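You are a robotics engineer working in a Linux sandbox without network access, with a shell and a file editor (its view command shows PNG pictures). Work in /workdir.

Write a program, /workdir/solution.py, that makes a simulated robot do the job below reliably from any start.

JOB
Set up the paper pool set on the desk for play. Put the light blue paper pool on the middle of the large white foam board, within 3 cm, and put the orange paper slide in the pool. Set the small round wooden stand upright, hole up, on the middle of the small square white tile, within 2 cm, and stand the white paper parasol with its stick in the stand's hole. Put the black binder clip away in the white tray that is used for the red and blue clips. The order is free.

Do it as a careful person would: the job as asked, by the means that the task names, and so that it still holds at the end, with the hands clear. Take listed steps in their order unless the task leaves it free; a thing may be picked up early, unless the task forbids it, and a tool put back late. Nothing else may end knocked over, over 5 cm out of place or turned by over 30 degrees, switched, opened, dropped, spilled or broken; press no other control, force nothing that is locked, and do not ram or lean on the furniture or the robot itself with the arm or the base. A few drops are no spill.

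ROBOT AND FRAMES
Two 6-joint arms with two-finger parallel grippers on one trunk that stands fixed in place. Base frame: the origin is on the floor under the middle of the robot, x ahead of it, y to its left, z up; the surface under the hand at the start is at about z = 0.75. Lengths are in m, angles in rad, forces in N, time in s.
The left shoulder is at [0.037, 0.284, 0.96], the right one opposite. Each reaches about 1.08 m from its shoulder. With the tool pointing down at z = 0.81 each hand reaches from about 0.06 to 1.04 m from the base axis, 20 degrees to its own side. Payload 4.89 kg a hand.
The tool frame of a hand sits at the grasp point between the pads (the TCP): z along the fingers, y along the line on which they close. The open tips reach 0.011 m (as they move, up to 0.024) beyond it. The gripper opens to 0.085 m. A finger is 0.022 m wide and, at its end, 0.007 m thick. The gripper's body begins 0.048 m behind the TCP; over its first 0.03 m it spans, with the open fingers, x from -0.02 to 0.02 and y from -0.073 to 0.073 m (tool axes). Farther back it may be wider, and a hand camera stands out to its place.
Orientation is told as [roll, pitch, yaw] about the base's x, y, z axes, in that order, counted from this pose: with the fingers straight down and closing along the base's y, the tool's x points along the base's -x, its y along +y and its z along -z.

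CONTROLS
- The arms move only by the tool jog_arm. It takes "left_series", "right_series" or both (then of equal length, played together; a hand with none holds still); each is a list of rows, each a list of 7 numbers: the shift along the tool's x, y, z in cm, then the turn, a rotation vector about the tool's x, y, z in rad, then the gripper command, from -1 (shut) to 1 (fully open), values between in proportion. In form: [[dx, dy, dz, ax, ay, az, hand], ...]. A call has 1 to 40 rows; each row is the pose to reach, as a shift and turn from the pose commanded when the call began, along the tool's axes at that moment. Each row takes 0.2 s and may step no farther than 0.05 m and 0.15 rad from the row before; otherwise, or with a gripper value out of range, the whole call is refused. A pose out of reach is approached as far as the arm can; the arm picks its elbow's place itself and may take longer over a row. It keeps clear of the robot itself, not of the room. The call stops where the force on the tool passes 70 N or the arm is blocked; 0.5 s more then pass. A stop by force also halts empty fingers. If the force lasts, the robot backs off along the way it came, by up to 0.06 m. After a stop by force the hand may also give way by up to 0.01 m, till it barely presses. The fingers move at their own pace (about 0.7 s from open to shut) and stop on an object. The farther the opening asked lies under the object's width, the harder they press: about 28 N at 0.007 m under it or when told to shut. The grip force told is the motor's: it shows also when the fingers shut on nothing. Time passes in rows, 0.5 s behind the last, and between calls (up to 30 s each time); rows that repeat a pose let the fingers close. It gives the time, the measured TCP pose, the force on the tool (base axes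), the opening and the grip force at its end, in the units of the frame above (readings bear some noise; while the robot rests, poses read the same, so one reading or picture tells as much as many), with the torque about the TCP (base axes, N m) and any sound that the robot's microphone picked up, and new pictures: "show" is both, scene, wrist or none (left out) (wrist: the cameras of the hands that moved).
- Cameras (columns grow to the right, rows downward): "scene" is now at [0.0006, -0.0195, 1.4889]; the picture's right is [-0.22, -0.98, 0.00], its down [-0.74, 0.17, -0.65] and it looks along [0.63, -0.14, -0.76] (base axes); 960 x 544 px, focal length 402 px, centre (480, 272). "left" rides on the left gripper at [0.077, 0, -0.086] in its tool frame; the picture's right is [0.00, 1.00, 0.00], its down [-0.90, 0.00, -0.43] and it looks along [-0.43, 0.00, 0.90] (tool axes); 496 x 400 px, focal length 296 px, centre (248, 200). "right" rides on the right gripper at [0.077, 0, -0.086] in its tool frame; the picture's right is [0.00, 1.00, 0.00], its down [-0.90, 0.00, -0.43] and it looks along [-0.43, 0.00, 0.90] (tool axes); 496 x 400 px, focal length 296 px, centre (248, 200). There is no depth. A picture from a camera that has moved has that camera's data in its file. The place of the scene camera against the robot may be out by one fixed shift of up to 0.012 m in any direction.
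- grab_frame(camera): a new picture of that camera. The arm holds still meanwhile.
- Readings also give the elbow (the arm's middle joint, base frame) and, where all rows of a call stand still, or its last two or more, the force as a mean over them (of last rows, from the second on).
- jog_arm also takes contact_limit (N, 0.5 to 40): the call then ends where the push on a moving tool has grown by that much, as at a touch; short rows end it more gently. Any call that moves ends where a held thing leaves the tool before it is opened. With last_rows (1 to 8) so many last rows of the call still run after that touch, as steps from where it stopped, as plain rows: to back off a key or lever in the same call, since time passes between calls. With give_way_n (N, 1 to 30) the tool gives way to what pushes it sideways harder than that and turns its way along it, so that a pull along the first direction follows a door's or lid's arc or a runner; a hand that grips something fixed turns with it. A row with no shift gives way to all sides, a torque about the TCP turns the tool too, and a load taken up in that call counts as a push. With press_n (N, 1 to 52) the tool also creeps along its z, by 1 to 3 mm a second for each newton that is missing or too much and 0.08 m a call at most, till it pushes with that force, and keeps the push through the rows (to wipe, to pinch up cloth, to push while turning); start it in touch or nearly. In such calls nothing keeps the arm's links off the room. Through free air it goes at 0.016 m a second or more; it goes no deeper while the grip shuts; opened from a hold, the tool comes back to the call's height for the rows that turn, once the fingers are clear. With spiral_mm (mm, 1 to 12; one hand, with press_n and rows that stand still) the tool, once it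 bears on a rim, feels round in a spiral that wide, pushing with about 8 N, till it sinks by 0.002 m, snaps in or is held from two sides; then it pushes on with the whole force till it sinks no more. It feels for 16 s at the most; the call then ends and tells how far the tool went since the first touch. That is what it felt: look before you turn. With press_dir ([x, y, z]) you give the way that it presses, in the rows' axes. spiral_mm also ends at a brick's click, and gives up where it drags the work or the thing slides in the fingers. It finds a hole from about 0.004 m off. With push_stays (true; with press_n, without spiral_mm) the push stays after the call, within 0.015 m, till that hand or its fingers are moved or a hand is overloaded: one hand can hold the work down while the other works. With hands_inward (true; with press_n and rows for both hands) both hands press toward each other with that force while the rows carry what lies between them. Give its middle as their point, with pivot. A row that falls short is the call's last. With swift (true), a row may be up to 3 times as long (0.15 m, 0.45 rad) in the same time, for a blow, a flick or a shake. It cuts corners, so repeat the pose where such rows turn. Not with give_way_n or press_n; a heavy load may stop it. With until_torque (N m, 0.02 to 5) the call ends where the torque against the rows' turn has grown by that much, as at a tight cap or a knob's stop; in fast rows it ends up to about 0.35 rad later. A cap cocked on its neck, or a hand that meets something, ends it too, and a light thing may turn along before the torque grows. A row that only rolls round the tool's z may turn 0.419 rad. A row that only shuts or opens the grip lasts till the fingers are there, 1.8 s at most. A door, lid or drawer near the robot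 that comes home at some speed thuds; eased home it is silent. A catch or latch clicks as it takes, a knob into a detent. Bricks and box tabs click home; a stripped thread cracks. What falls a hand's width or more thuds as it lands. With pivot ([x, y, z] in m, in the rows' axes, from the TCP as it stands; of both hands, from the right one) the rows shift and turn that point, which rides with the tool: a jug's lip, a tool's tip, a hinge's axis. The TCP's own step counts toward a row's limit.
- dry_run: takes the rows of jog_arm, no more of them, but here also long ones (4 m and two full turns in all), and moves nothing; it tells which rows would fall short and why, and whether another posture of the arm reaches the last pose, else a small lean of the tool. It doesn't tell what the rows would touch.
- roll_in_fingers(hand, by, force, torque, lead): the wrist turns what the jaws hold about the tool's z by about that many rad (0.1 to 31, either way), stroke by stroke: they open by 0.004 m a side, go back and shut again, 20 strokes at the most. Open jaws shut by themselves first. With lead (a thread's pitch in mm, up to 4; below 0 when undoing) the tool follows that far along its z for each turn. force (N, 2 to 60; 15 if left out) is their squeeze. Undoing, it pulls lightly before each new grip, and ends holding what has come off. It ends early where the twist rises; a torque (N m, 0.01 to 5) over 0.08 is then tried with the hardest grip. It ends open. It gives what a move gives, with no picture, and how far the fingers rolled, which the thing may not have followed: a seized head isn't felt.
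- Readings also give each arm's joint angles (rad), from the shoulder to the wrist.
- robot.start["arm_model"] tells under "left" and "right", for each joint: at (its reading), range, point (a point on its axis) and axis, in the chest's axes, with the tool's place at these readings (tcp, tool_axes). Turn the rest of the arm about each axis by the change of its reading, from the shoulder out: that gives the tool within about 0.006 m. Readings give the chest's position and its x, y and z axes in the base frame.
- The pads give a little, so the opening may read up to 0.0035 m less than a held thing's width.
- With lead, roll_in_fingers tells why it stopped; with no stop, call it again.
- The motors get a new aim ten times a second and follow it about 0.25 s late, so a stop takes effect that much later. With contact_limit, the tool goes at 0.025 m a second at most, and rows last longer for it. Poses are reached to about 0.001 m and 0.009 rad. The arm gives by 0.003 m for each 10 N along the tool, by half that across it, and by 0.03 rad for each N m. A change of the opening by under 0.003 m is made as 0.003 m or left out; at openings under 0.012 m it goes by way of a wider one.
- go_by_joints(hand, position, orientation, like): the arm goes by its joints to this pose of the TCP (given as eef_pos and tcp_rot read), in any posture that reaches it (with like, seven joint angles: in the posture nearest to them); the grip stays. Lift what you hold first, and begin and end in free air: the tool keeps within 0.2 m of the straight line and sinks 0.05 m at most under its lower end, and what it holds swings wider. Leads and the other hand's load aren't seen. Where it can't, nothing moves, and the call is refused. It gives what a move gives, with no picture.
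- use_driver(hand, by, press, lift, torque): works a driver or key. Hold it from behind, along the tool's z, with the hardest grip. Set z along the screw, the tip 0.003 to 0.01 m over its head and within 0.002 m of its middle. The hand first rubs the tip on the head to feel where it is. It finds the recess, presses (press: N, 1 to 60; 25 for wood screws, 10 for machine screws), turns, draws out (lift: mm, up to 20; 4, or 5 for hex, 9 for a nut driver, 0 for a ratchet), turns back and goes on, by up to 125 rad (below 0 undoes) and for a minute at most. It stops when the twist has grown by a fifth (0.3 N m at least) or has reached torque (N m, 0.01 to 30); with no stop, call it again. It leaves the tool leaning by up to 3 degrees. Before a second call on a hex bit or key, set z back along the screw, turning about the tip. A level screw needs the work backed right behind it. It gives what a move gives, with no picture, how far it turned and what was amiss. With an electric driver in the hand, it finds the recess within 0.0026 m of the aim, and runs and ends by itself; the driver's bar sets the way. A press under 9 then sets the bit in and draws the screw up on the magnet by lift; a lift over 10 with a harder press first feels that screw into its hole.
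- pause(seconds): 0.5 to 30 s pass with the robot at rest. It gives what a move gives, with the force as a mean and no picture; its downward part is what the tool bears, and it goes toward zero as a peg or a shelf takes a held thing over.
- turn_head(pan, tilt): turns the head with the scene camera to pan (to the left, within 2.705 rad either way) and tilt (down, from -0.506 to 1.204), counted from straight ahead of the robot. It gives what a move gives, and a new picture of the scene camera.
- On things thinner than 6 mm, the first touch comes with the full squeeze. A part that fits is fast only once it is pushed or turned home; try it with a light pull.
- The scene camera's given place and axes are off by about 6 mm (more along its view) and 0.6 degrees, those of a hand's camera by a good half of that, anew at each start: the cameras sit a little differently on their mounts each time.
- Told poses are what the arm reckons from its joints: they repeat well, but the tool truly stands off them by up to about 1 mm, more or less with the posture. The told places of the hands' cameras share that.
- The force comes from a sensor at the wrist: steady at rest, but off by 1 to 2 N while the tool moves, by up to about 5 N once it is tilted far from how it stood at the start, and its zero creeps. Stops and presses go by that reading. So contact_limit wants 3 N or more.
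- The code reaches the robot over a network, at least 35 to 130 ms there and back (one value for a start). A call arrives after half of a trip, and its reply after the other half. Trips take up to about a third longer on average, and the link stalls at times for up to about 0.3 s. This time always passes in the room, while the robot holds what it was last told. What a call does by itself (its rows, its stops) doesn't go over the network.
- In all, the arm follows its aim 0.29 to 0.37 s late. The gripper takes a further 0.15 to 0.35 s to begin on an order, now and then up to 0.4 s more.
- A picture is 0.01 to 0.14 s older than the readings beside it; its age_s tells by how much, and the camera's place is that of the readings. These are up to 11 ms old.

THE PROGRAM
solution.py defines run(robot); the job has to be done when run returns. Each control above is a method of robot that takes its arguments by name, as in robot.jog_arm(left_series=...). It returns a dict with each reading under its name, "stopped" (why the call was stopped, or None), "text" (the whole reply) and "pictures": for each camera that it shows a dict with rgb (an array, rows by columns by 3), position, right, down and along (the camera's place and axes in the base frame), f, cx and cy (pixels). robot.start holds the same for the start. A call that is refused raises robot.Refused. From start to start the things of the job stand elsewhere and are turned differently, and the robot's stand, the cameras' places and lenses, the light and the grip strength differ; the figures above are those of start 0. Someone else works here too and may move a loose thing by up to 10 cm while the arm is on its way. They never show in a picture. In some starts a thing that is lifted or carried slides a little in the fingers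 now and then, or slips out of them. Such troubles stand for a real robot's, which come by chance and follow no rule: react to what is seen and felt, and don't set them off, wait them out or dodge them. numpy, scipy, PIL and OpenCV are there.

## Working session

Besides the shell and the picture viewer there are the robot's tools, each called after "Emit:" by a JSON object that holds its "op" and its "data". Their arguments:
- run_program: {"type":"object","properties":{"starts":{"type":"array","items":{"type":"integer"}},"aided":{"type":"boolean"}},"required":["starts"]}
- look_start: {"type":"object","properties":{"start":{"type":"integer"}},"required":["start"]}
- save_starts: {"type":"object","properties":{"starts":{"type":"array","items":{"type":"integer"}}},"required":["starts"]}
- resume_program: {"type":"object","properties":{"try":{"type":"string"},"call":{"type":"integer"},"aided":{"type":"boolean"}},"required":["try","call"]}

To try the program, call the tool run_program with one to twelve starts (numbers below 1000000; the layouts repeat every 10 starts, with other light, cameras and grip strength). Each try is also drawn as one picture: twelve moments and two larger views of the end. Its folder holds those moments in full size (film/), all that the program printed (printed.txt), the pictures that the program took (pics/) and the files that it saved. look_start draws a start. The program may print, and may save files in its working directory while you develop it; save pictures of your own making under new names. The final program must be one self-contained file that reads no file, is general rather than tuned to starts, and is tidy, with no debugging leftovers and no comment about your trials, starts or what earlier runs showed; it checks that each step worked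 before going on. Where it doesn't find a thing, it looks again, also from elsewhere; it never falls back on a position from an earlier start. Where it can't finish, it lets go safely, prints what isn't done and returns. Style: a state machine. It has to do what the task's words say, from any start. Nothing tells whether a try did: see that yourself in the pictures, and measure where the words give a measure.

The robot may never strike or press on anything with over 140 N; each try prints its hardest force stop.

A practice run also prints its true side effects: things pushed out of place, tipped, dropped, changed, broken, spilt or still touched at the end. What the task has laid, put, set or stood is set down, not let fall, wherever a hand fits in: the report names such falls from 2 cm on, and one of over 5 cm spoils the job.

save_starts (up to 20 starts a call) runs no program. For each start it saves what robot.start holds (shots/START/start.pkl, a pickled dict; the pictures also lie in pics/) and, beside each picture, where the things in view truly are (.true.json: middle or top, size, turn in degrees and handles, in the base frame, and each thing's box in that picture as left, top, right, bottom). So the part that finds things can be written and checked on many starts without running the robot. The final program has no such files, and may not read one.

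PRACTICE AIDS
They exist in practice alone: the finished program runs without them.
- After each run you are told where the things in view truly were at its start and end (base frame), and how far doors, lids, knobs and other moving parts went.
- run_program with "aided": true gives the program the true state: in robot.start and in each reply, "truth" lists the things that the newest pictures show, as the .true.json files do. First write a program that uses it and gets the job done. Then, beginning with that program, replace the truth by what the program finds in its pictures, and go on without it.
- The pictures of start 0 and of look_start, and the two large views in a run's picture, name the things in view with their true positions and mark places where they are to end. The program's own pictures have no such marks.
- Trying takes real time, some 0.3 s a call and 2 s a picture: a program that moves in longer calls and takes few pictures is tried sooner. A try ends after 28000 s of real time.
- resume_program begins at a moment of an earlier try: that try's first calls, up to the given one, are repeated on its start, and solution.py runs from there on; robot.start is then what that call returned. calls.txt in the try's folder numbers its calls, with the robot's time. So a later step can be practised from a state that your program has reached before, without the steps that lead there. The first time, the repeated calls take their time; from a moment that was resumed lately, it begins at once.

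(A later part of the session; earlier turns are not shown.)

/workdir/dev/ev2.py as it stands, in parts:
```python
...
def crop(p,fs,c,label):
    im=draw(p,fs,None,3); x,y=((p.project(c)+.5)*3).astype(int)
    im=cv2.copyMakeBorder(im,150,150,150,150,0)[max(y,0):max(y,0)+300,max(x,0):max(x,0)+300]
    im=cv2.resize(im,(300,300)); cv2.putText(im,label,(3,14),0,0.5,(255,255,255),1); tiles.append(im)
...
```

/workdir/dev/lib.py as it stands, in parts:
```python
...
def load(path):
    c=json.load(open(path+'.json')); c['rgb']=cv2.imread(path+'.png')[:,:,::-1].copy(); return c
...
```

```bash
cd /workdir && cat runs/012_start3000/printed.txt && sed -n 60,135p runs/012_start3000/calls.txt | tr '\n' ';' && echo && ls runs/012_start3000/pics/*.png | xargs -n1 basename | tr '\n' ' ' && grep -n "met something" -B32 -A22 solution.py
```

```text
PICK: the pool is no longer where it was seen
SET_DOWN: the black clip met something above its place
done: put the pool on the middle of the board
done: put the slide in the pool
done: put the black clip in the tray
done: set the stand upright on the middle of the tile
done: stand the parasol in the stand's hole
60 125.5 s jog_arm;61 125.6 s grab_frame;62 128.8 s jog_arm;63 130.2 s jog_arm;64 131.2 s jog_arm;65 133.1 s jog_arm;66 137.3 s jog_arm;67 137.4 s grab_frame;68 141.7 s jog_arm;69 145.1 s jog_arm;70 145.2 s grab_frame;71 149.2 s jog_arm;72 149.3 s grab_frame;73 154.9 s jog_arm;74 155.0 s grab_frame;75 157.8 s jog_arm;76 158.0 s grab_frame;77 160.6 s jog_arm;78 160.7 s grab_frame;79 162.1 s jog_arm;80 163.1 s jog_arm;81 165.2 s jog_arm;82 173.8 s jog_arm;83 173.9 s grab_frame;84 175.8 s jog_arm;85 177.7 s jog_arm;86 186.2 s jog_arm;87 188.2 s jog_arm;88 189.6 s jog_arm;89 190.6 s jog_arm;90 192.5 s jog_arm;91 198.1 s jog_arm;92 198.2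 s grab_frame;93 201.9 s jog_arm;94 208.9 s jog_arm;95 209.0 s grab_frame;96 214.4 s jog_arm;97 214.6 s grab_frame;98 220.2 s jog_arm;99 220.4 s grab_frame;100 225.3 s jog_arm;101 225.5 s grab_frame;102 228.3 s jog_arm;103 228.4 s grab_frame;104 230.8 s jog_arm;105 230.9 s grab_frame;106 233.0 s jog_arm;107 233.9 s jog_arm;108 236.1 s jog_arm;109 244.9 s jog_arm;110 245.0 s grab_frame;111 247.6 s jog_arm;112 249.0 s jog_arm;113 250.0 s jog_arm;114 251.9 s jog_arm;115 260.5 s jog_arm;116 263.9 s jog_arm;117 264.1 s grab_frame;118 267.0 s jog_arm;119 267.1 s grab_frame;120 270.0 s jog_arm;121 270.1 s grab_frame;122 272.0 s jog_arm;123 272.1 s grab_frame;124 274.9 s jog_arm;125 275.1 s grab_frame;126 277.5 s jog_arm;127 277.6 s grab_frame;128 279.2 s jog_arm;129 280.2 s jog_arm;130 282.0 s jog_arm;131 285.0 s jog_arm;132 285.1 s grab_frame;133 287.7 s jog_arm;134 289.2 s jog_arm;135 290.2 s jog_arm;
000_left.png 000_right.png 000_scene.png 004_right.png 007_right.png 011_left.png 014_left.png 017_left.png 019_left.png 022_left.png 024_left.png 030_left.png 033_left.png 036_left.png 039_left.png 041_left.png 044_left.png 046_left.png 053_left.png 061_left.png 063_left.png 066_left.png 068_left.png 071_left.png 073_left.png 080_left.png 087_left.png 091_right.png 093_right.png 096_right.png 099_right.png 101_right.png 107_right.png 118_right.png 122_left.png 124_left.png 127_left.png 129_left.png 131_left.png 133_left.png 139_left.png 148_right.png 150_right.png 152_right.png 154_right.png 156_right.png 158_right.png 164_right.png 171_right.png 172_right.png 174_right.png 177_right.png 180_right.png 182_right.png 191_left.png 193_left.png 195_left.png 198_left.png 201_left.png 208_right.png 210_right.png 212_right.png 214_right.png 216_right.png 219_right.png 220_right.png 222_right.png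 1265-        self.step = self.queue.pop(0)
1266-        return State.INSPECT if self.done.issuperset(groundwork(self.step)) else State.NEXT_STEP
1267-
1268-    def inspect(self):
1269-        """See whether the step is done; if not, try it, or leave it to the next round."""
1270-        step = self.step
1271-        self.done.discard(step)
1272-        if self.seen_done(step):
1273-            self.done.add(step)
1274-            return State.NEXT_STEP
1275-        self.settled = False
1276-        covered = step.thing is STAND and PARASOL in self.desk.fixtures
1277-        if covered or self.tries[step] >= self.TRIES_A_ROUND * self.round:
1278-            return State.NEXT_STEP
1279-        self.tries[step] += 1
1280-        self.queue.insert(0, step)
1281-        return State.PICK
1282-
1283-    def pick(self):
1284-        """Go down to the thing in stages, with a look at each, and grip it."""
1285-        thing = self.step.thing
1286-        self.locate(thing, first_view=self.tries[self.step] - 1)
1287-        plan = Planner(self.step, self.desk, self.arm).plan()
1288-        arm = self.use(plan.arm)
1289-        arm.jaws_aim = self.step.opening
1290-        arm.travel((self.desk.finds[thing].pose @ plan.grip).backed(HOVER))
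1291-        aimed = self.desk.finds[thing] = self.still_there(needed=0.5)
1292-        grasp = aimed.pose @ plan.grip
1293-        self.plan = plan
1294-        self.desk.handled.add(thing)
1295-        for pose in (grasp.backed(0.03), grasp):
1296-            if arm.feel(pose) > 0.004:
1297:                raise Trouble(f"the fingers met something on the way to the {thing.name}")
1298-            seen = self.still_there(needed=0.15)
1299-        if apart(seen.place, aimed.place) > 0.006:
1300-            raise Trouble(f"the {thing.name} has shifted under the fingers")
1301-        arm.jaws(0.0)
1302-        if not self.holds():
1303-            raise Trouble(f"the jaws did not take the {thing.name}")
1304-        self.origin = arm.pose
1305-        return State.CARRY
1306-
1307-    def carry(self):
1308-        self.carry_to(self.plan.put)
1309-        if self.plan.relay:
1310-            return State.SET_DOWN
1311-        if self.step.thing is PARASOL:
1312-            return State.INSERT
1313-        if not self.base_is_there():
1314-            raise Trouble(f"the {self.step.base.name} is no longer where it was seen")
1315-        return State.SET_DOWN
1316-
1317-    def set_down(self):
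1318-        if self.arm.feel(self.plan.put.shifted(-self.step.press * UP)) > 0.014:
1319:            raise Trouble(f"the {self.step.thing.name} met something above its place")
1320-        return State.RELEASE
1321-
1322-    def insert(self):
1323-        Insertion(self.plan, self.desk.finds[STAND].place).run()
1324-        return State.RELEASE
1325-
1326-    def release(self):
1327-        """Open the jaws and draw them back along the fingers, though never downward."""
1328-        arm, thing = self.arm, self.step.thing
1329-        left = arm.pose @ self.plan.hold.inverse()
1330-        place = np.r_[left.p[:2], self.desk.floor(thing, left.p)]
1331-        self.desk.finds[thing] = Find(thing, place, heading_of(left.R[:, 0]), self.desk.finds[thing].score)
1332-        self.plan = self.origin = None
1333-        arm.jaws(self.step.opening)
1334-        back = -arm.pose.R[:, 2]
1335-        arm.move(arm.pose.shifted(0.075 * unit(back * [1, 1, 0]) if back[2] < 0.5 else 0.04 * back))
1336-        arm.partner.park()
1337-        return State.NEXT_STEP
1338-
1339-    def recover(self):
1340-        """Put back what is still held, and have the step's groundwork looked at again."""
1341-        self.settled = False
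```

```bash
cd /workdir && cat > dev/ends.py <<'EOF'
import sys,glob,json,os
import numpy as np
from PIL import Image, ImageDraw
runs=sorted(glob.glob('runs/%s_start*'%sys.argv[1]))
tiles=[]
for r in runs:
    f=sorted(glob.glob(r+'/film/11_*.png'))[0]
    im=Image.open(f).convert('RGB')
    w,h=im.size
    c=im.crop((int(w*.27),int(h*.38),int(w*.80),int(h*.92))).resize((640,367),Image.LANCZOS)
    ImageDraw.Draw(c).text((4,4),r[-9:],fill=(255,255,0))
    tiles.append(c)
cols=3
rows=(len(tiles)+cols-1)//cols
out=Image.new('RGB',(640*cols,367*rows))
for i,t in enumerate(tiles): out.paste(t,(640*(i%cols),367*(i//cols)))
out.save('view/ends.png')
print(out.size, im.size)
EOF
python dev/ends.py 012
```

```text
(1920, 1468) (640, 400)
```

View /workdir/view/ends.png

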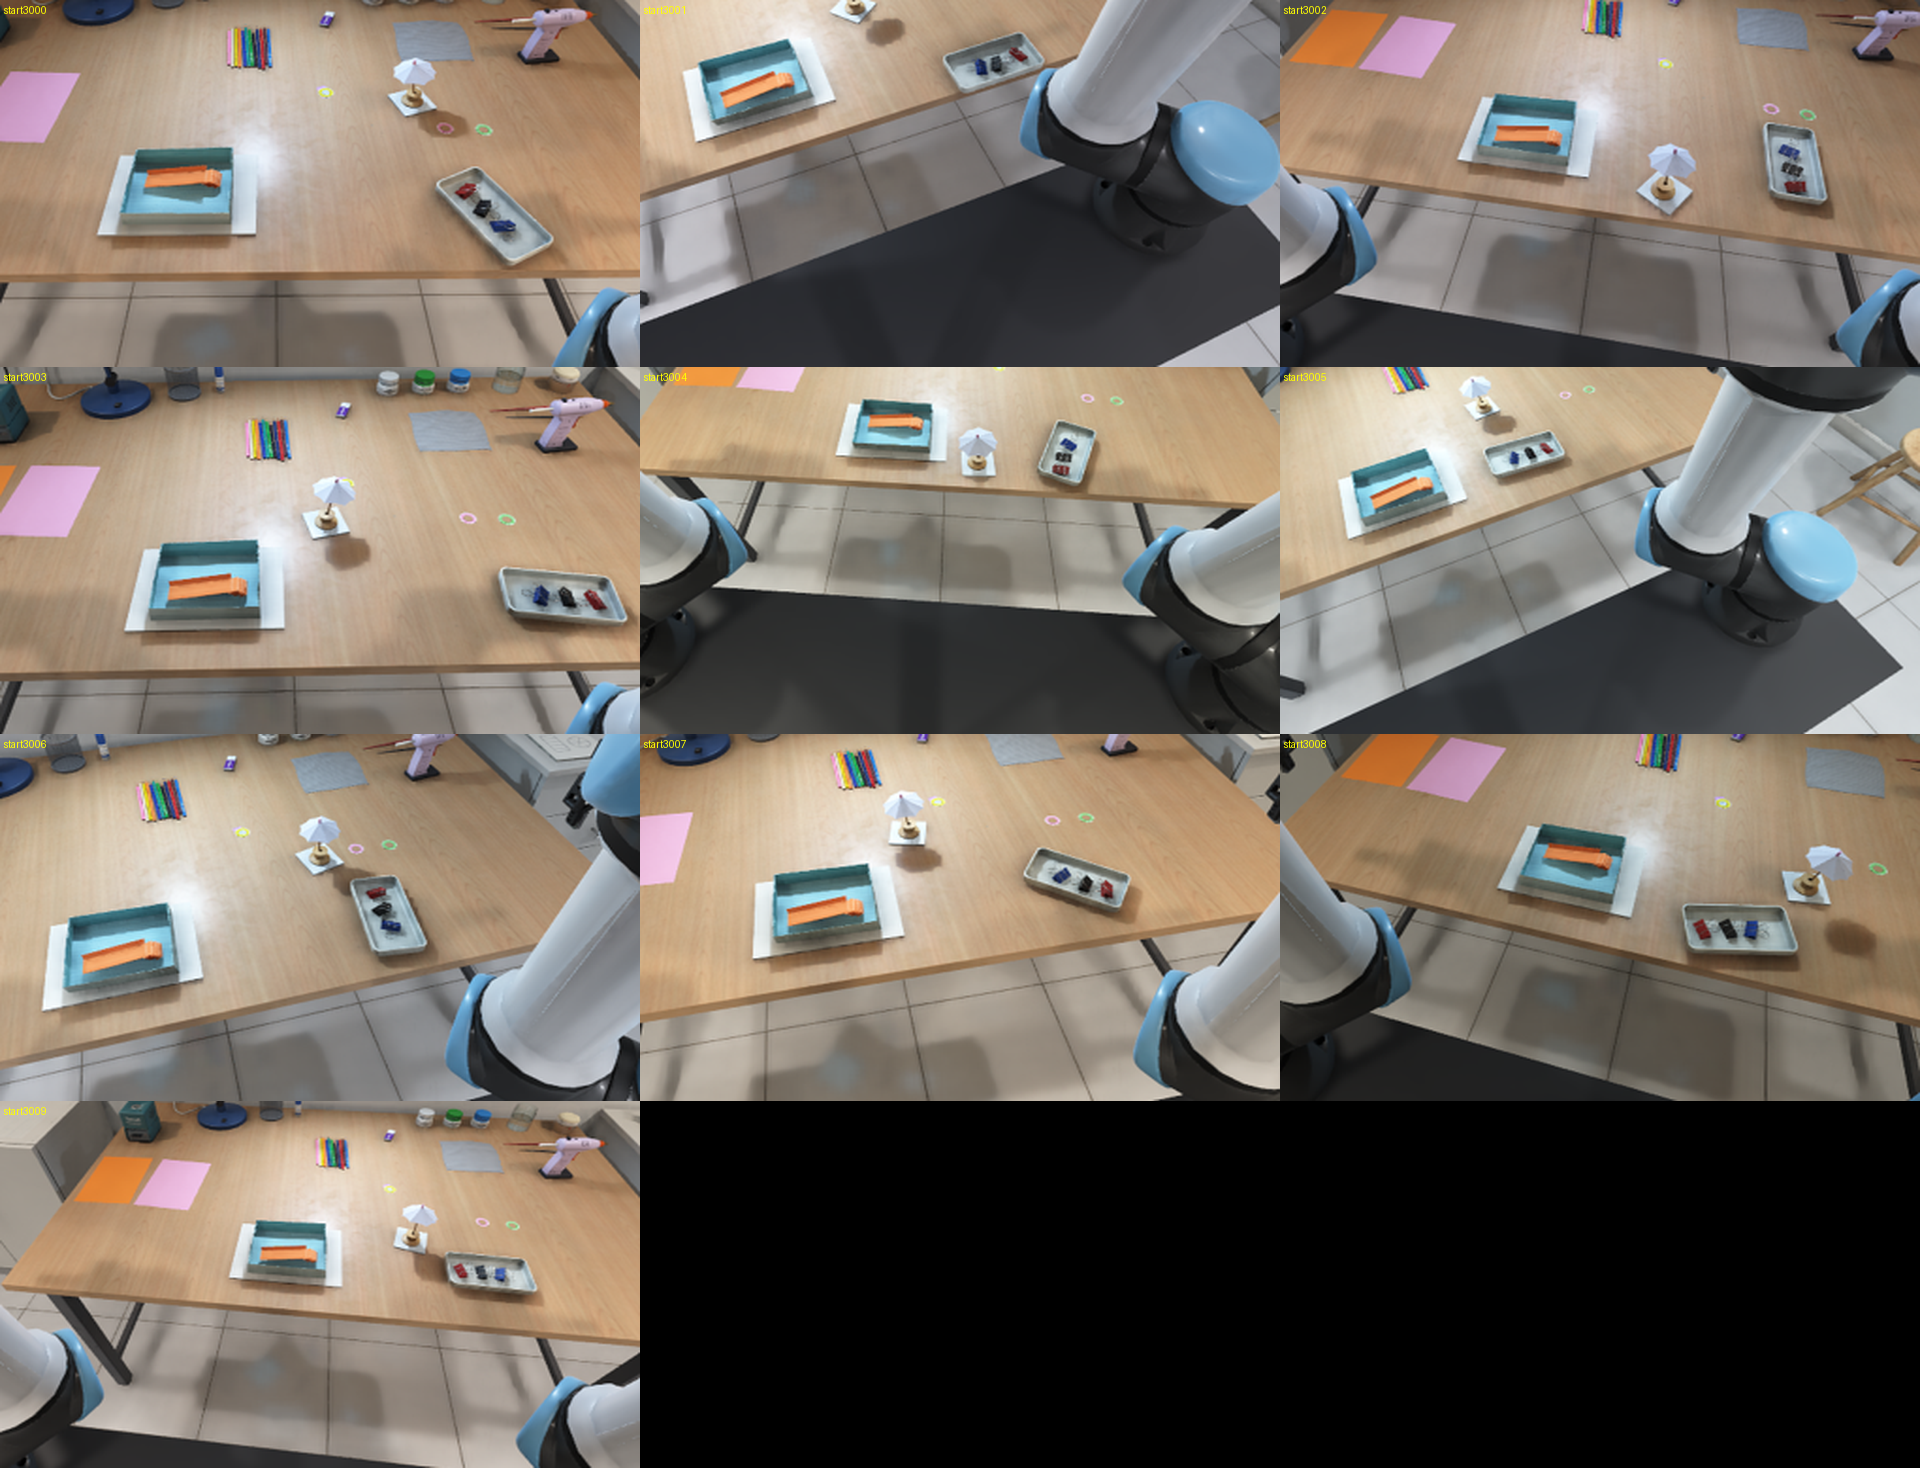

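```bash
cd /workdir && python - <<'EOF'
from PIL import Image, ImageDraw
import json
r='runs/012_start3000/pics/'
n=['099_right','101_right','107_right','118_right','131_left','133_left','139_left','148_right']
out=Image.new('RGB',(496*4,800))
for i,k in enumerate(n):
    im=Image.open(r+k+'.png').convert('RGB'); ImageDraw.Draw(im).text((4,4),k,fill=(255,255,0))
    out.paste(im,(496*(i%4),400*(i//4)))
    d=json.load(open(r+k+'.json')); print(k,{a:d[a] for a in d if a in('position','along')})
out.save('view/a.png')
EOF
grep -n "def feel" -A32 solution.py
```

```text
099_right {'position': [0.6375, 0.0752, 0.9092], 'along': [0.1147, -0.1594, -0.9806]}
101_right {'position': [0.6313, 0.08, 0.8799], 'along': [0.1158, -0.1502, -0.9818]}
107_right {'position': [0.3647, -0.3872, 0.9159], 'along': [0.174, 0.0844, -0.9811]}
118_right {'position': [0.384, -0.3604, 0.9915], 'along': [0.4231, 0.077, -0.9028]}
131_left {'position': [0.6163, 0.1082, 0.8916], 'along': [0.2415, -0.3562, -0.9027]}
133_left {'position': [0.6156, 0.1082, 0.8619], 'along': [0.2379, -0.3585, -0.9027]}
139_left {'position': [0.4436, -0.3864, 0.8954], 'along': [0.2507, 0.3472, -0.9036]}
148_right {'position': [0.415, -0.3449, 0.9898], 'along': [0.4236, 0.0848, -0.9019]}
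266:    def feel(self, goal, step=0.005):
267-        """Move slowly until the goal or a touch; returns the distance that was left."""
268-        self.play(self.path([self.pose, goal], step), contact_limit=3.5)
269-        return float(np.linalg.norm(goal.p - self.pose.p))
270-
271-    def jaws(self, gap):
272-        self.jaws_aim = gap
273-        self.play([self.pose])
274-        self.play([self.pose])
275-
276-    def park(self):
277-        self.jaws_aim = FULL_GAP
278-        self.travel(self.rest)
279-
280-
281-# ---------------------------------------------------------------- pictures
282-
283-def closed(image):
284-    """The image with its thin dark lines filled in."""
285-    return cv2.morphologyEx(image, cv2.MORPH_CLOSE, np.ones((7, 7), np.uint8))
286-
287-
288-class Picture:
289-    """A camera picture with colours told against the wood of the desk.
290-
291-    light is the log brightness, cool the log of blue over red, and tint the
292-    log of magenta over green. Each cue is about 1 on its kind of thing.
293-    """
294-
295-    CUES = {
296-        "white": lambda light, cool, tint: (np.clip(cool / 0.22, 0, 2) * ramp(light, -1.4, -0.9)
297-                                            * ramp(np.abs(tint), 0.2, 0.12)),
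298-        "pale": lambda light, cool, tint: (np.clip(cool / 0.3, 0, 1.2) * ramp(light, -1.4, -0.9)
```

View /workdir/view/a.png

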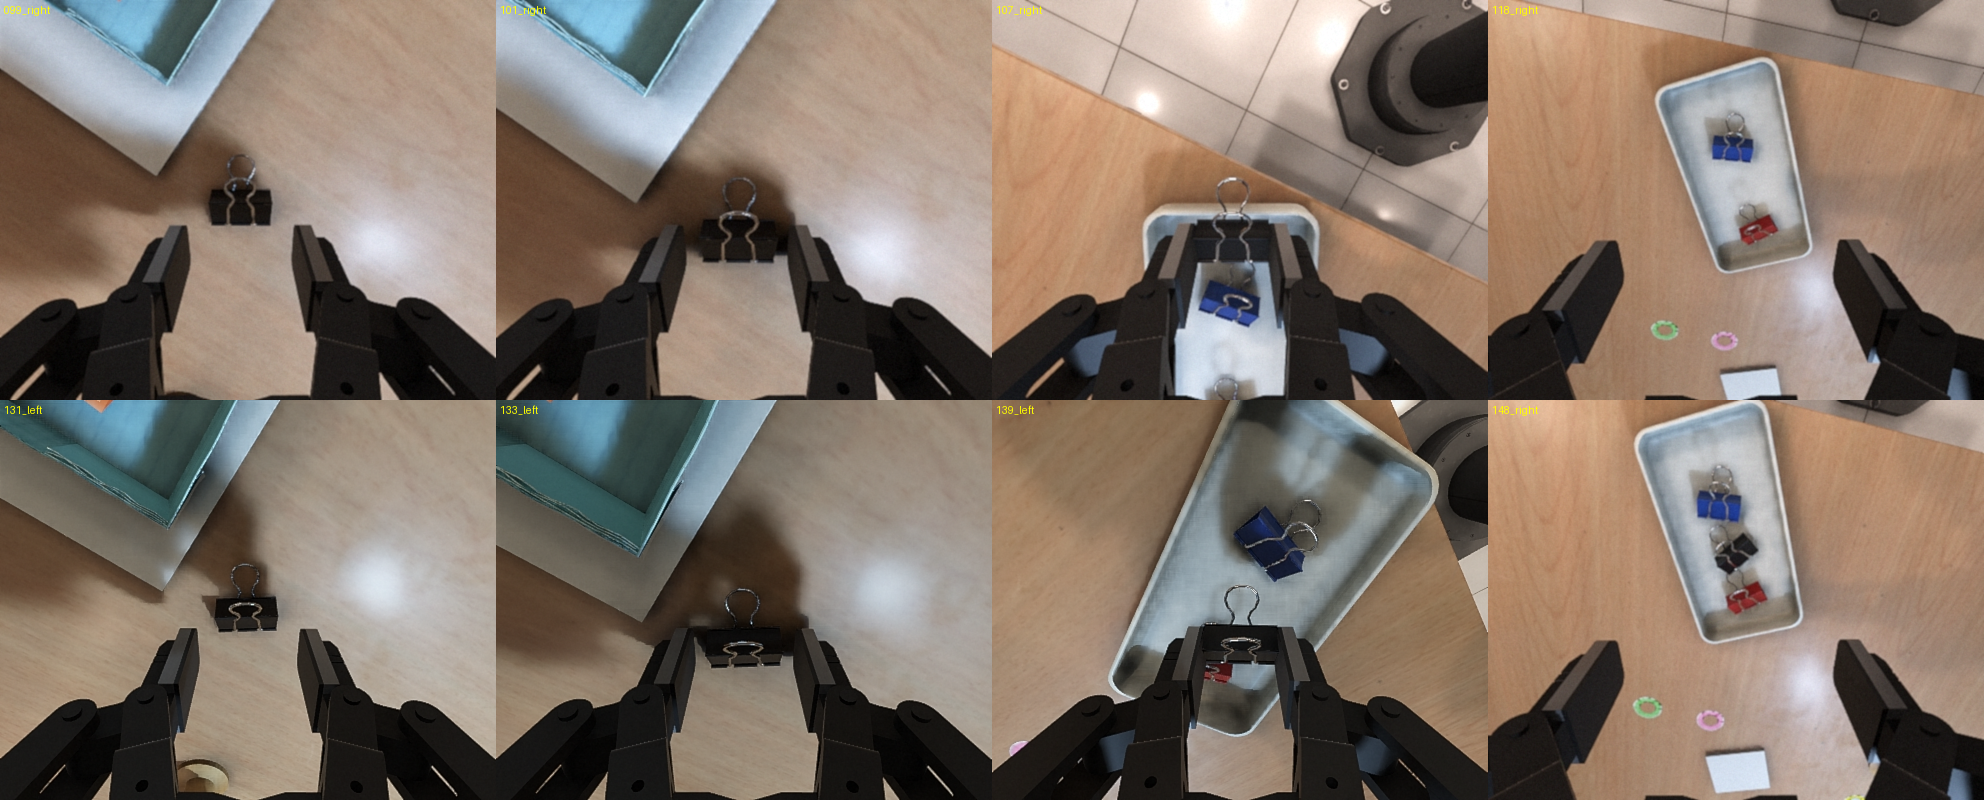

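```bash
cd /workdir && cat parts/60_steps.py
```

```text
# ---------------------------------------------------------------- the steps of the job

Grip = namedtuple("Grip", "pose effort")
"""A tool pose in a thing's own frame, and how much less it is liked than the best."""


def pinches(point, closing, down, width, leans, effort=0.0):
    """Grips with the finger tips at a point, leaning in the plane of the pads."""
    grips = []
    for lean in leans:
        z = turn(closing, lean) @ down
        tips = point - 0.011 * abs(np.sin(lean)) * down
        for y in (closing, -closing):
            axes = np.column_stack([np.cross(y, z), y, z])
            grips.append(Grip(Pose(tips - tip_reach(width) * z, axes), effort + 2 * abs(lean)))
    return grips


def pinches_all_round(height, width, leans):
    return [grip for heading in around(16)[:8]
            for grip in pinches(height * UP, level(heading), -UP, width, leans)]


class Step:
    """Putting one thing on or into its base."""

    words = thing = base = None
    opening = None      # of the jaws before and after the grip
    held = None         # the least and the most that the jaws are open while they hold the thing
    tolerance = None    # how far the thing may end from the middle of the base
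    press = 0.001       # how far the hand may go on below where the thing should land
    proofs = 1          # how many views must show the thing in place

    def grips(self, posture):
        raise NotImplementedError

    def goals(self, desk):
        """The poses in which the thing may end: on the middle of the base and in line with it."""
        base = desk.finds[self.base]
        return [Pose(base.place + self.base.top * UP, turn(UP, base.yaw + yaw)) for yaw in around(2)]

    def allows(self, desk, arm, put):
        """Whether an arm can finish the step with its tool at this pose."""
        return True

    def in_place(self, find, base):
        return apart(find.place, base.place) < self.tolerance

    def is_done(self, desk, picture):
        base = desk.finds[self.base]
        find = desk.spot(picture, self.thing, base.place, self.base.radius)
        if not find or desk.merit(find) < SURE:
            return False
        desk.note(picture, find)
        return find.thing is self.thing and self.in_place(find, base)


class PoolStep(Step):
    words, thing, base = "put the pool on the middle of the board", POOL, BOARD
    opening, held, tolerance = 0.03, (0.0005, 0.008), 0.02

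    def grips(self, posture):
        """By the middle of a wall, rather a long one."""
        for outward, distance, effort in ((Y, 0.067, 0), (-Y, 0.067, 0), (X, 0.081, 1), (-X, 0.081, 1)):
            down = -unit(UP + 0.05 * outward)
            yield from pinches(distance * outward + 0.015 * UP, np.cross(down, np.cross(outward, UP)),
                               down, 0.0, (0, 0.2, -0.2, 0.4, -0.4), effort)


class SlideStep(Step):
    words, thing, base = "put the slide in the pool", SLIDE, POOL
    opening, held, press = 0.02, (0.0005, 0.008), -0.001

    def grips(self, posture):
        """By one of the side rails, which flare outward from the sloping bed."""
        bed = turn(Y, np.radians(-10.3))
        for side in (1, -1):
            rail = bed @ turn(X, -side * np.radians(28))
            root = np.array([0.009, side * 0.0132, 0.0134])
            yield from pinches(root + 0.001 * rail[:, 2], rail[:, 1], -rail[:, 2], 0.0, (0, 0.2, -0.2))

    def goals(self, desk):
        """Along the pool, a little aside to leave room for the leaning hand."""
        return [goal.shifted(aside * goal.R[:, 1])
                for goal in super().goals(desk) for aside in (0.016, -0.016)]

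    def in_place(self, find, base):
        return base.covers(find.body, 0.002)


class ClipStep(Step):
    words, thing, base = "put the black clip in the tray", CLIP, TRAY
    opening, held = 0.044, (0.01, 0.038)

    def grips(self, posture):
        """By its two ends or, if it stands on one of them, above its wires."""
        if posture is CLIP:
            return pinches(0.003 * UP, Y, -UP, 0.032, (0, 0.25, -0.25, 0.5, -0.5))
        return pinches_all_round(0.024, 0.016, (0,))

    def goals(self, desk):
        """The roomiest places between the clips that are there."""
        tray = desk.finds[TRAY]
        posts = np.vstack([tray.body, desk.fixtures[TRAY]])
        needs = np.vstack([CLIP.body, fence(0.022, self.opening + 0.014, 0.003)])
        spots = lattice(np.arange(-0.06, 0.061, 0.003), [-0.004, 0, 0.004], [TRAY.top])
        poses = [tray.pose @ Pose(spot, turn(UP, half + yaw))
                 for spot in spots for half in around(2) for yaw in (-0.5, -0.25, 0, 0.25, 0.5)]
        room = np.array([clearance(pose.points(needs), posts) for pose in poses])
        return [poses[k] for k in np.argsort(-room)[:6] if room[k] > room.max() - 0.001]

    def in_place(self, find, base):
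        return base.covers(find.place, -0.01)

    def is_done(self, desk, picture):
        """A clip that has come to stand on end or to lean in the tray shows only as a black patch."""
        patch = picture.values("black", desk.finds[TRAY].inside(0.004, 0.012)) > 0.9
        return super().is_done(desk, picture) or (CLIP in desk.handled and patch.sum() > 14)


class StandStep(Step):
    words, thing, base = "set the stand upright on the middle of the tile", STAND, TILE
    opening, held, tolerance = 0.048, (0.018, 0.033), 0.012

    def grips(self, posture):
        """By its waist; if it lies on its side, with the hand leaning over its top end."""
        if posture is STAND:
            return pinches_all_round(0.011, 0.022, (0, 0.3, -0.3))
        return pinches(0.005 * X + 0.003 * UP, Y, -UP, 0.022, (0.6, 0.75))

    def goals(self, desk):
        return [Pose(desk.finds[TILE].place + TILE.top * UP, turn(UP, yaw)) for yaw in around(8)]


class ParasolStep(Step):
    words, thing, base = "stand the parasol in the stand's hole", PARASOL, STAND
    opening, held, proofs = 0.03, (0.0015, 0.007), 2

    def grips(self, posture):
        """By the stick, short of the canopy, with the finger tips just past it."""
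        point = (LYING if posture is PARASOL else ON_CANOPY).points(0.038 * UP)
        for lean in (0.07, 0.14, 0.21, 0.35, 0.5) if posture is PARASOL else (-0.25, -0.5, -0.7):
            down = turn(Y, -lean) @ -UP
            yield from pinches(point + 0.006 * down, Y, down, 0.0, (0,), 5 * abs(lean))

    def goals(self, desk):
        """Upright with its foot on the mouth of the hole, held from any side."""
        mouth = desk.finds[STAND].place + STAND_HEIGHT * UP
        return [Pose(mouth, turn(UP, yaw)) @ LYING.inverse() for yaw in around(36)]

    def allows(self, desk, arm, put):
        return bool(watching_headings(arm.partner, desk.finds[STAND].place, put))

    def is_done(self, desk, picture):
        foot = desk.finds[STAND].place + (STAND_HEIGHT - HOLE_DEPTH) * UP
        _, _, fit = sight(picture, [CANOPY, FINIAL], foot, 0.022)
        return fit > LIKELY


STEPS = (PoolStep(), SlideStep(), ClipStep(), StandStep(), ParasolStep())


def groundwork(step):
    """The steps that bring this step's base to its place."""
    return [other for other in STEPS if other.thing is step.base]


# ---------------------------------------------------------------- planning

HOVER = 0.065

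Plan = namedtuple("Plan", "arm grip hold load put relay")
"""How a thing is to be moved.

grip is the tool's pose on the thing as it lies, and hold the same on the thing
once it is righted. load is the thing's body in the tool frame, and put the
tool's pose at the goal. A relay only takes the thing to a better place for picking.
"""


class Planner:
    """Chooses the arm, the grip and the goal for moving a step's thing; busy is the arm that is out."""

    def __init__(self, step, desk, busy):
        self.step, self.desk, self.busy = step, desk, busy
        self.posts = desk.posts(without=step.thing)
        self.hand = hand_body(step.opening)
        self.bulk = self.hand[self.hand[:, 2] < -0.03]

    def strain(self, arm, pose):
        """The cost of having the tool there; infinite where it cannot be."""
        if (not all(arm.reaches(near) for near in (pose, pose.shifted(HOVER * UP)))
                or pose.points(self.bulk)[:, 2].min() < DESK + 0.012):
            return np.inf
        stretch, wrist_height = arm.stretch(pose), arm.posture(pose)[2][2] - DESK
        return 0.5 * stretch + 3 * max(0.0, stretch - 0.75) + 15 * max(0.0, 0.18 - wrist_height)

    def crowding(self, pose):
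        """A cost that grows as the hand comes close to other things."""
        return 4 * ramp(clearance(pose.points(self.hand), self.posts), 0.014, 0.002) ** 2

    def best(self, find, goals, relay):
        """The best way from a find to one of the goals; None if there is none."""
        best, least = None, np.inf
        for grip, effort in sorted(self.step.grips(find.thing), key=lambda grip: grip.effort):
            pick, hold, load = find.pose @ grip, find.thing.righting @ grip, grip.local(find.thing.body)
            for arm, change in ((self.busy, 0.0), (self.busy.partner, 0.4)):
                cost = effort + change + self.strain(arm, pick) + 0.15 * abs(arm.twist(pick))
                if cost < least:
                    cost += self.crowding(pick)
                for put in [goal @ hold for goal in goals if cost < least]:
                    total = cost + self.strain(arm, put) + 0.2 * abs(arm.twist(put) - arm.twist(pick))
                    if total < least:
                        total += self.crowding(put)
                    if total < least and (relay or self.step.allows(self.desk, arm, put)):
                        best, least = Plan(arm, grip, hold, load, put, relay), total
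        return best

    def plan(self):
        """Straight to the goal if an arm can do that, else by way of a free spot on the desk."""
        thing = self.step.thing
        find, goals = self.desk.finds[thing], self.step.goals(self.desk)
        plan = self.best(find, goals, relay=False)
        for spot in self.desk.free_spots(find)[:4]:
            if not plan:
                halts = [Find(thing, spot, yaw, 0.0) for yaw in around(8)]
                useful = [halt.pose for halt in halts if self.best(halt, goals, relay=False)]
                plan = self.best(find, useful, relay=True)
        if not plan:
            raise Trouble(f"no arm can move the {thing.name} from where it is")
        return plan


def carry_stops(arm, points, goal, posts):
    """The lowest way to take the hand with its load (points) from here to above a goal pose."""
    start, routes = arm.pose, []
    across = level(heading_of(goal.p - start.p) + np.pi / 2)
    poses = arm.path([start, goal], 0.01)
    middle = poses[len(poses) // 2]
    for bend in (0.0, 0.07, -0.07, 0.14, -0.14):
        stops = [start, middle.shifted(bend * across), goal]
        if bend == 0 or (arm.reaches(stops[1]) and 0.45 < stops[1].p[0] < 0.85):
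            lift = max(headroom(pose.points(points), posts) for pose in arm.path(stops, 0.02))
            lift = max(lift + 0.009, 0.02)
            routes.append((lift + 0.08 * abs(bend), [stop.shifted(lift * UP) for stop in stops]))
    return min(routes, key=lambda route: route[0])[1]
```

```bash
cd /workdir && cat parts/70_job.py
```

```text
# ---------------------------------------------------------------- the state machine

class State(Enum):
    SURVEY = auto()
    NEXT_STEP = auto()
    INSPECT = auto()
    PICK = auto()
    CARRY = auto()
    SET_DOWN = auto()
    INSERT = auto()
    RELEASE = auto()
    RECOVER = auto()
    FINISH = auto()
    END = auto()


class Job:
    """Each state is a method of the same name that returns the next state."""

    OVERVIEW = [(0.52, -0.25), (0.8, -0.22), (0.8, 0.15), (0.52, 0.15)]
    MORE_VIEWS = [(0.66, -0.05), (0.45, -0.05), (0.9, -0.03), (0.66, -0.42),
                  (0.45, -0.45), (0.88, -0.35), (0.66, 0.33), (0.88, 0.28)]
    ASIDES = (0.0, 0.9, -0.9)       # glare or a shadow may spoil the view from one side
    MAX_ROUNDS, TRIES_A_ROUND = 4, 2

    def __init__(self, robot):
        self.robot = robot
        left, right = self.arms = Arm(robot, "left"), Arm(robot, "right")
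        left.partner, right.partner = right, left
        self.arm = None             # the arm that is out over the desk
        self.desk = Desk()
        self.round = 0
        self.queue = []             # the steps still to inspect in this round
        self.settled = False        # whether this round has found everything in order so far
        self.done = set()
        self.tries = Counter()
        self.step = None
        self.plan = None            # set while the fingers are at a thing
        self.origin = None          # the tool pose at which the held thing was taken

    def run(self):
        state = State.SURVEY
        while state is not State.END:
            try:
                state = getattr(self, state.name.lower())()
            except (Trouble, self.robot.Refused) as trouble:
                print(f"{state.name}: {trouble}")
                state = {State.RECOVER: State.FINISH, State.FINISH: State.END}.get(state, State.RECOVER)
        for step in STEPS:
            print("done:" if step in self.done else "NOT done:", step.words)

    # ------------------------------------------------------------ looking

    def use(self, arm):
        """Make room for an arm by parking the other one."""
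        if arm is not self.arm:
            arm.partner.park()
            self.arm = arm
        return arm

    def look_at(self, place, distance, lean=0.0, aside=0.0):
        """A picture of a place, by the arm that is out if it reaches it well."""
        views = []
        for arm in self.arms:
            heading = heading_of(place - arm.shoulder) + aside
            for more in (0.0, 0.15, 0.3, 0.45, 0.6):
                pose = viewpoint(place, heading, distance + 0.1 * max(0, more - 0.2), lean + more)
                if arm.reaches(pose, spare=0.05):
                    views.append((more + 0.3 * arm.stretch(pose) + 0.25 * (arm is not self.arm), arm, pose))
        if not views:
            raise Trouble("a place is out of the cameras' reach")
        _, arm, pose = min(views, key=lambda view: view[0])
        self.use(arm).jaws_aim = FULL_GAP
        arm.travel(pose)
        return arm.camera.take()

    def overview(self, spot):
        return self.look_at(np.array([*spot, DESK]), 0.36)

    def guesses(self, thing):
        """Places where a thing may be: the last known one, then what a search of the desk shows."""
        spots = self.OVERVIEW + self.MORE_VIEWS
        if thing in self.desk.finds:
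            last = self.desk.finds[thing].place
            spots = sorted(spots, key=lambda spot: apart(spot, last))
            yield last
        for spot in spots:
            find = self.desk.spot(self.overview(spot), thing)
            if find:
                yield find.place

    def locate(self, thing, first_view, lean=0.0):
        """Find a thing and have it in the middle of a close picture, which is returned."""
        distance = max(0.25 + 0.07 * lean, 2.4 * thing.radius)
        for place in self.guesses(thing):
            for earlier_views, aside in enumerate(np.roll(self.ASIDES, -first_view)):
                picture = self.look_at(place, distance, max(lean, abs(aside) / 6), aside)
                find = self.desk.spot(picture, thing, place)
                if find and apart(find.place, place) < 0.06 and self.desk.merit(find) > SURE:
                    self.desk.note(picture, find)
                    return picture
                if find:
                    place = find.place
                elif earlier_views:
                    break
        self.desk.finds.pop(thing, None)
        raise Trouble(f"the {thing.name} was not found")

    def seen_done(self, step):
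        """Whether enough views of the step's base show its thing in place."""
        lean = 0.45 if step.base in (TILE, STAND) else 0.0
        proofs = 0
        for view in range(len(self.ASIDES)):
            proofs += step.is_done(self.desk, self.locate(step.base, view, lean))
            if proofs == step.proofs or not (proofs or step.thing in self.desk.handled):
                break
        if step.thing is PARASOL:
            self.desk.note_parasol(standing=proofs == step.proofs)
        return proofs == step.proofs

    def still_there(self, needed):
        """Fit the step's thing anew from where the hand is; it must be where it was."""
        was = self.desk.finds[self.step.thing]
        find = refine(self.arm.camera.take(), was.thing, was.place, was.yaw, 0.006, 0.12, needed)
        if find.score < 0.25:
            raise Trouble(f"the {was.thing.name} is no longer where it was seen")
        return find

    def base_is_there(self):
        """Whether the step's base still shows where it was seen, as far as the load lets it be seen."""
        base = self.desk.finds[self.step.base]
        picture = self.arm.camera.take()
        picture.hide(self.arm.pose.points(self.plan.load))
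        values = picture.values(base.thing.parts[0].cue, base.inside(0.008, base.thing.top))
        return (values < 0.3).sum() < 0.4 * (~np.isnan(values)).sum() + 20

    # ------------------------------------------------------------ holding

    def holds(self):
        low, high = self.step.held
        return low < self.arm.gap < high

    def carry_to(self, pose):
        """Take the held thing to just above where the tool has this pose."""
        points = np.vstack([hand_body(self.arm.gap), self.plan.load])
        stops = carry_stops(self.arm, points, pose, self.desk.posts(without=self.step.thing))
        self.arm.move(stops[0], step=0.015)
        self.arm.move(*stops[1:], step=0.025)
        if not self.holds():
            raise Trouble(f"the {self.step.thing.name} has left the fingers")

    def lower(self):
        """Bring what is still held straight down, till it touches or is as low as it was taken."""
        if self.origin and self.holds():
            self.arm.feel(self.arm.pose.shifted((self.origin.p[2] - self.arm.pose.p[2]) * UP))

    # ------------------------------------------------------------ states

    def survey(self):
        """Get a first idea of where everything is."""
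        for spot in self.OVERVIEW:
            picture = self.overview(spot)
            for thing in THINGS:
                find, known = self.desk.spot(picture, thing), self.desk.finds.get(thing)
                if find and (not known or find.score > known.score):
                    self.desk.note(picture, find)
        return State.NEXT_STEP

    def next_step(self):
        """Go round the steps until a whole round finds nothing to do; each waits for its groundwork."""
        if not self.queue:
            if self.settled or self.round == self.MAX_ROUNDS:
                return State.FINISH
            self.round += 1
            self.queue, self.settled = list(STEPS), True
        self.step = self.queue.pop(0)
        return State.INSPECT if self.done.issuperset(groundwork(self.step)) else State.NEXT_STEP

    def inspect(self):
        """See whether the step is done; if not, try it, or leave it to the next round."""
        step = self.step
        self.done.discard(step)
        if self.seen_done(step):
            self.done.add(step)
            return State.NEXT_STEP
        self.settled = False
        covered = step.thing is STAND and PARASOL in self.desk.fixtures
        if covered or self.tries[step] >= self.TRIES_A_ROUND * self.round:
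            return State.NEXT_STEP
        self.tries[step] += 1
        self.queue.insert(0, step)
        return State.PICK

    def pick(self):
        """Go down to the thing in stages, with a look at each, and grip it."""
        thing = self.step.thing
        self.locate(thing, first_view=self.tries[self.step] - 1)
        plan = Planner(self.step, self.desk, self.arm).plan()
        arm = self.use(plan.arm)
        arm.jaws_aim = self.step.opening
        arm.travel((self.desk.finds[thing].pose @ plan.grip).backed(HOVER))
        aimed = self.desk.finds[thing] = self.still_there(needed=0.5)
        grasp = aimed.pose @ plan.grip
        self.plan = plan
        self.desk.handled.add(thing)
        for pose in (grasp.backed(0.03), grasp):
            if arm.feel(pose) > 0.004:
                raise Trouble(f"the fingers met something on the way to the {thing.name}")
            seen = self.still_there(needed=0.15)
        if apart(seen.place, aimed.place) > 0.006:
            raise Trouble(f"the {thing.name} has shifted under the fingers")
        arm.jaws(0.0)
        if not self.holds():
            raise Trouble(f"the jaws did not take the {thing.name}")
        self.origin = arm.pose
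        return State.CARRY

    def carry(self):
        self.carry_to(self.plan.put)
        if self.plan.relay:
            return State.SET_DOWN
        if self.step.thing is PARASOL:
            return State.INSERT
        if not self.base_is_there():
            raise Trouble(f"the {self.step.base.name} is no longer where it was seen")
        return State.SET_DOWN

    def set_down(self):
        if self.arm.feel(self.plan.put.shifted(-self.step.press * UP)) > 0.014:
            raise Trouble(f"the {self.step.thing.name} met something above its place")
        return State.RELEASE

    def insert(self):
        Insertion(self.plan, self.desk.finds[STAND].place).run()
        return State.RELEASE

    def release(self):
        """Open the jaws and draw them back along the fingers, though never downward."""
        arm, thing = self.arm, self.step.thing
        left = arm.pose @ self.plan.hold.inverse()
        place = np.r_[left.p[:2], self.desk.floor(thing, left.p)]
        self.desk.finds[thing] = Find(thing, place, heading_of(left.R[:, 0]), self.desk.finds[thing].score)
        self.plan = self.origin = None
        arm.jaws(self.step.opening)
        back = -arm.pose.R[:, 2]
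        arm.move(arm.pose.shifted(0.075 * unit(back * [1, 1, 0]) if back[2] < 0.5 else 0.04 * back))
        arm.partner.park()
        return State.NEXT_STEP

    def recover(self):
        """Put back what is still held, and have the step's groundwork looked at again."""
        self.settled = False
        if self.queue[:1] == [self.step]:
            self.queue[:0] = groundwork(self.step)
        if not self.plan:
            return State.NEXT_STEP
        self.arm.partner.park()
        if self.origin and self.holds():
            try:
                self.carry_to(self.origin)
            except Trouble as trouble:
                print(f"RECOVER: {trouble}")
        self.lower()
        return State.RELEASE

    def finish(self):
        """Let go safely of anything still held, and take both hands away."""
        if self.plan:
            self.lower()
            self.release()
        for arm in self.arms:
            arm.park()
        return State.END


def run(robot):
    Job(robot).run()
```

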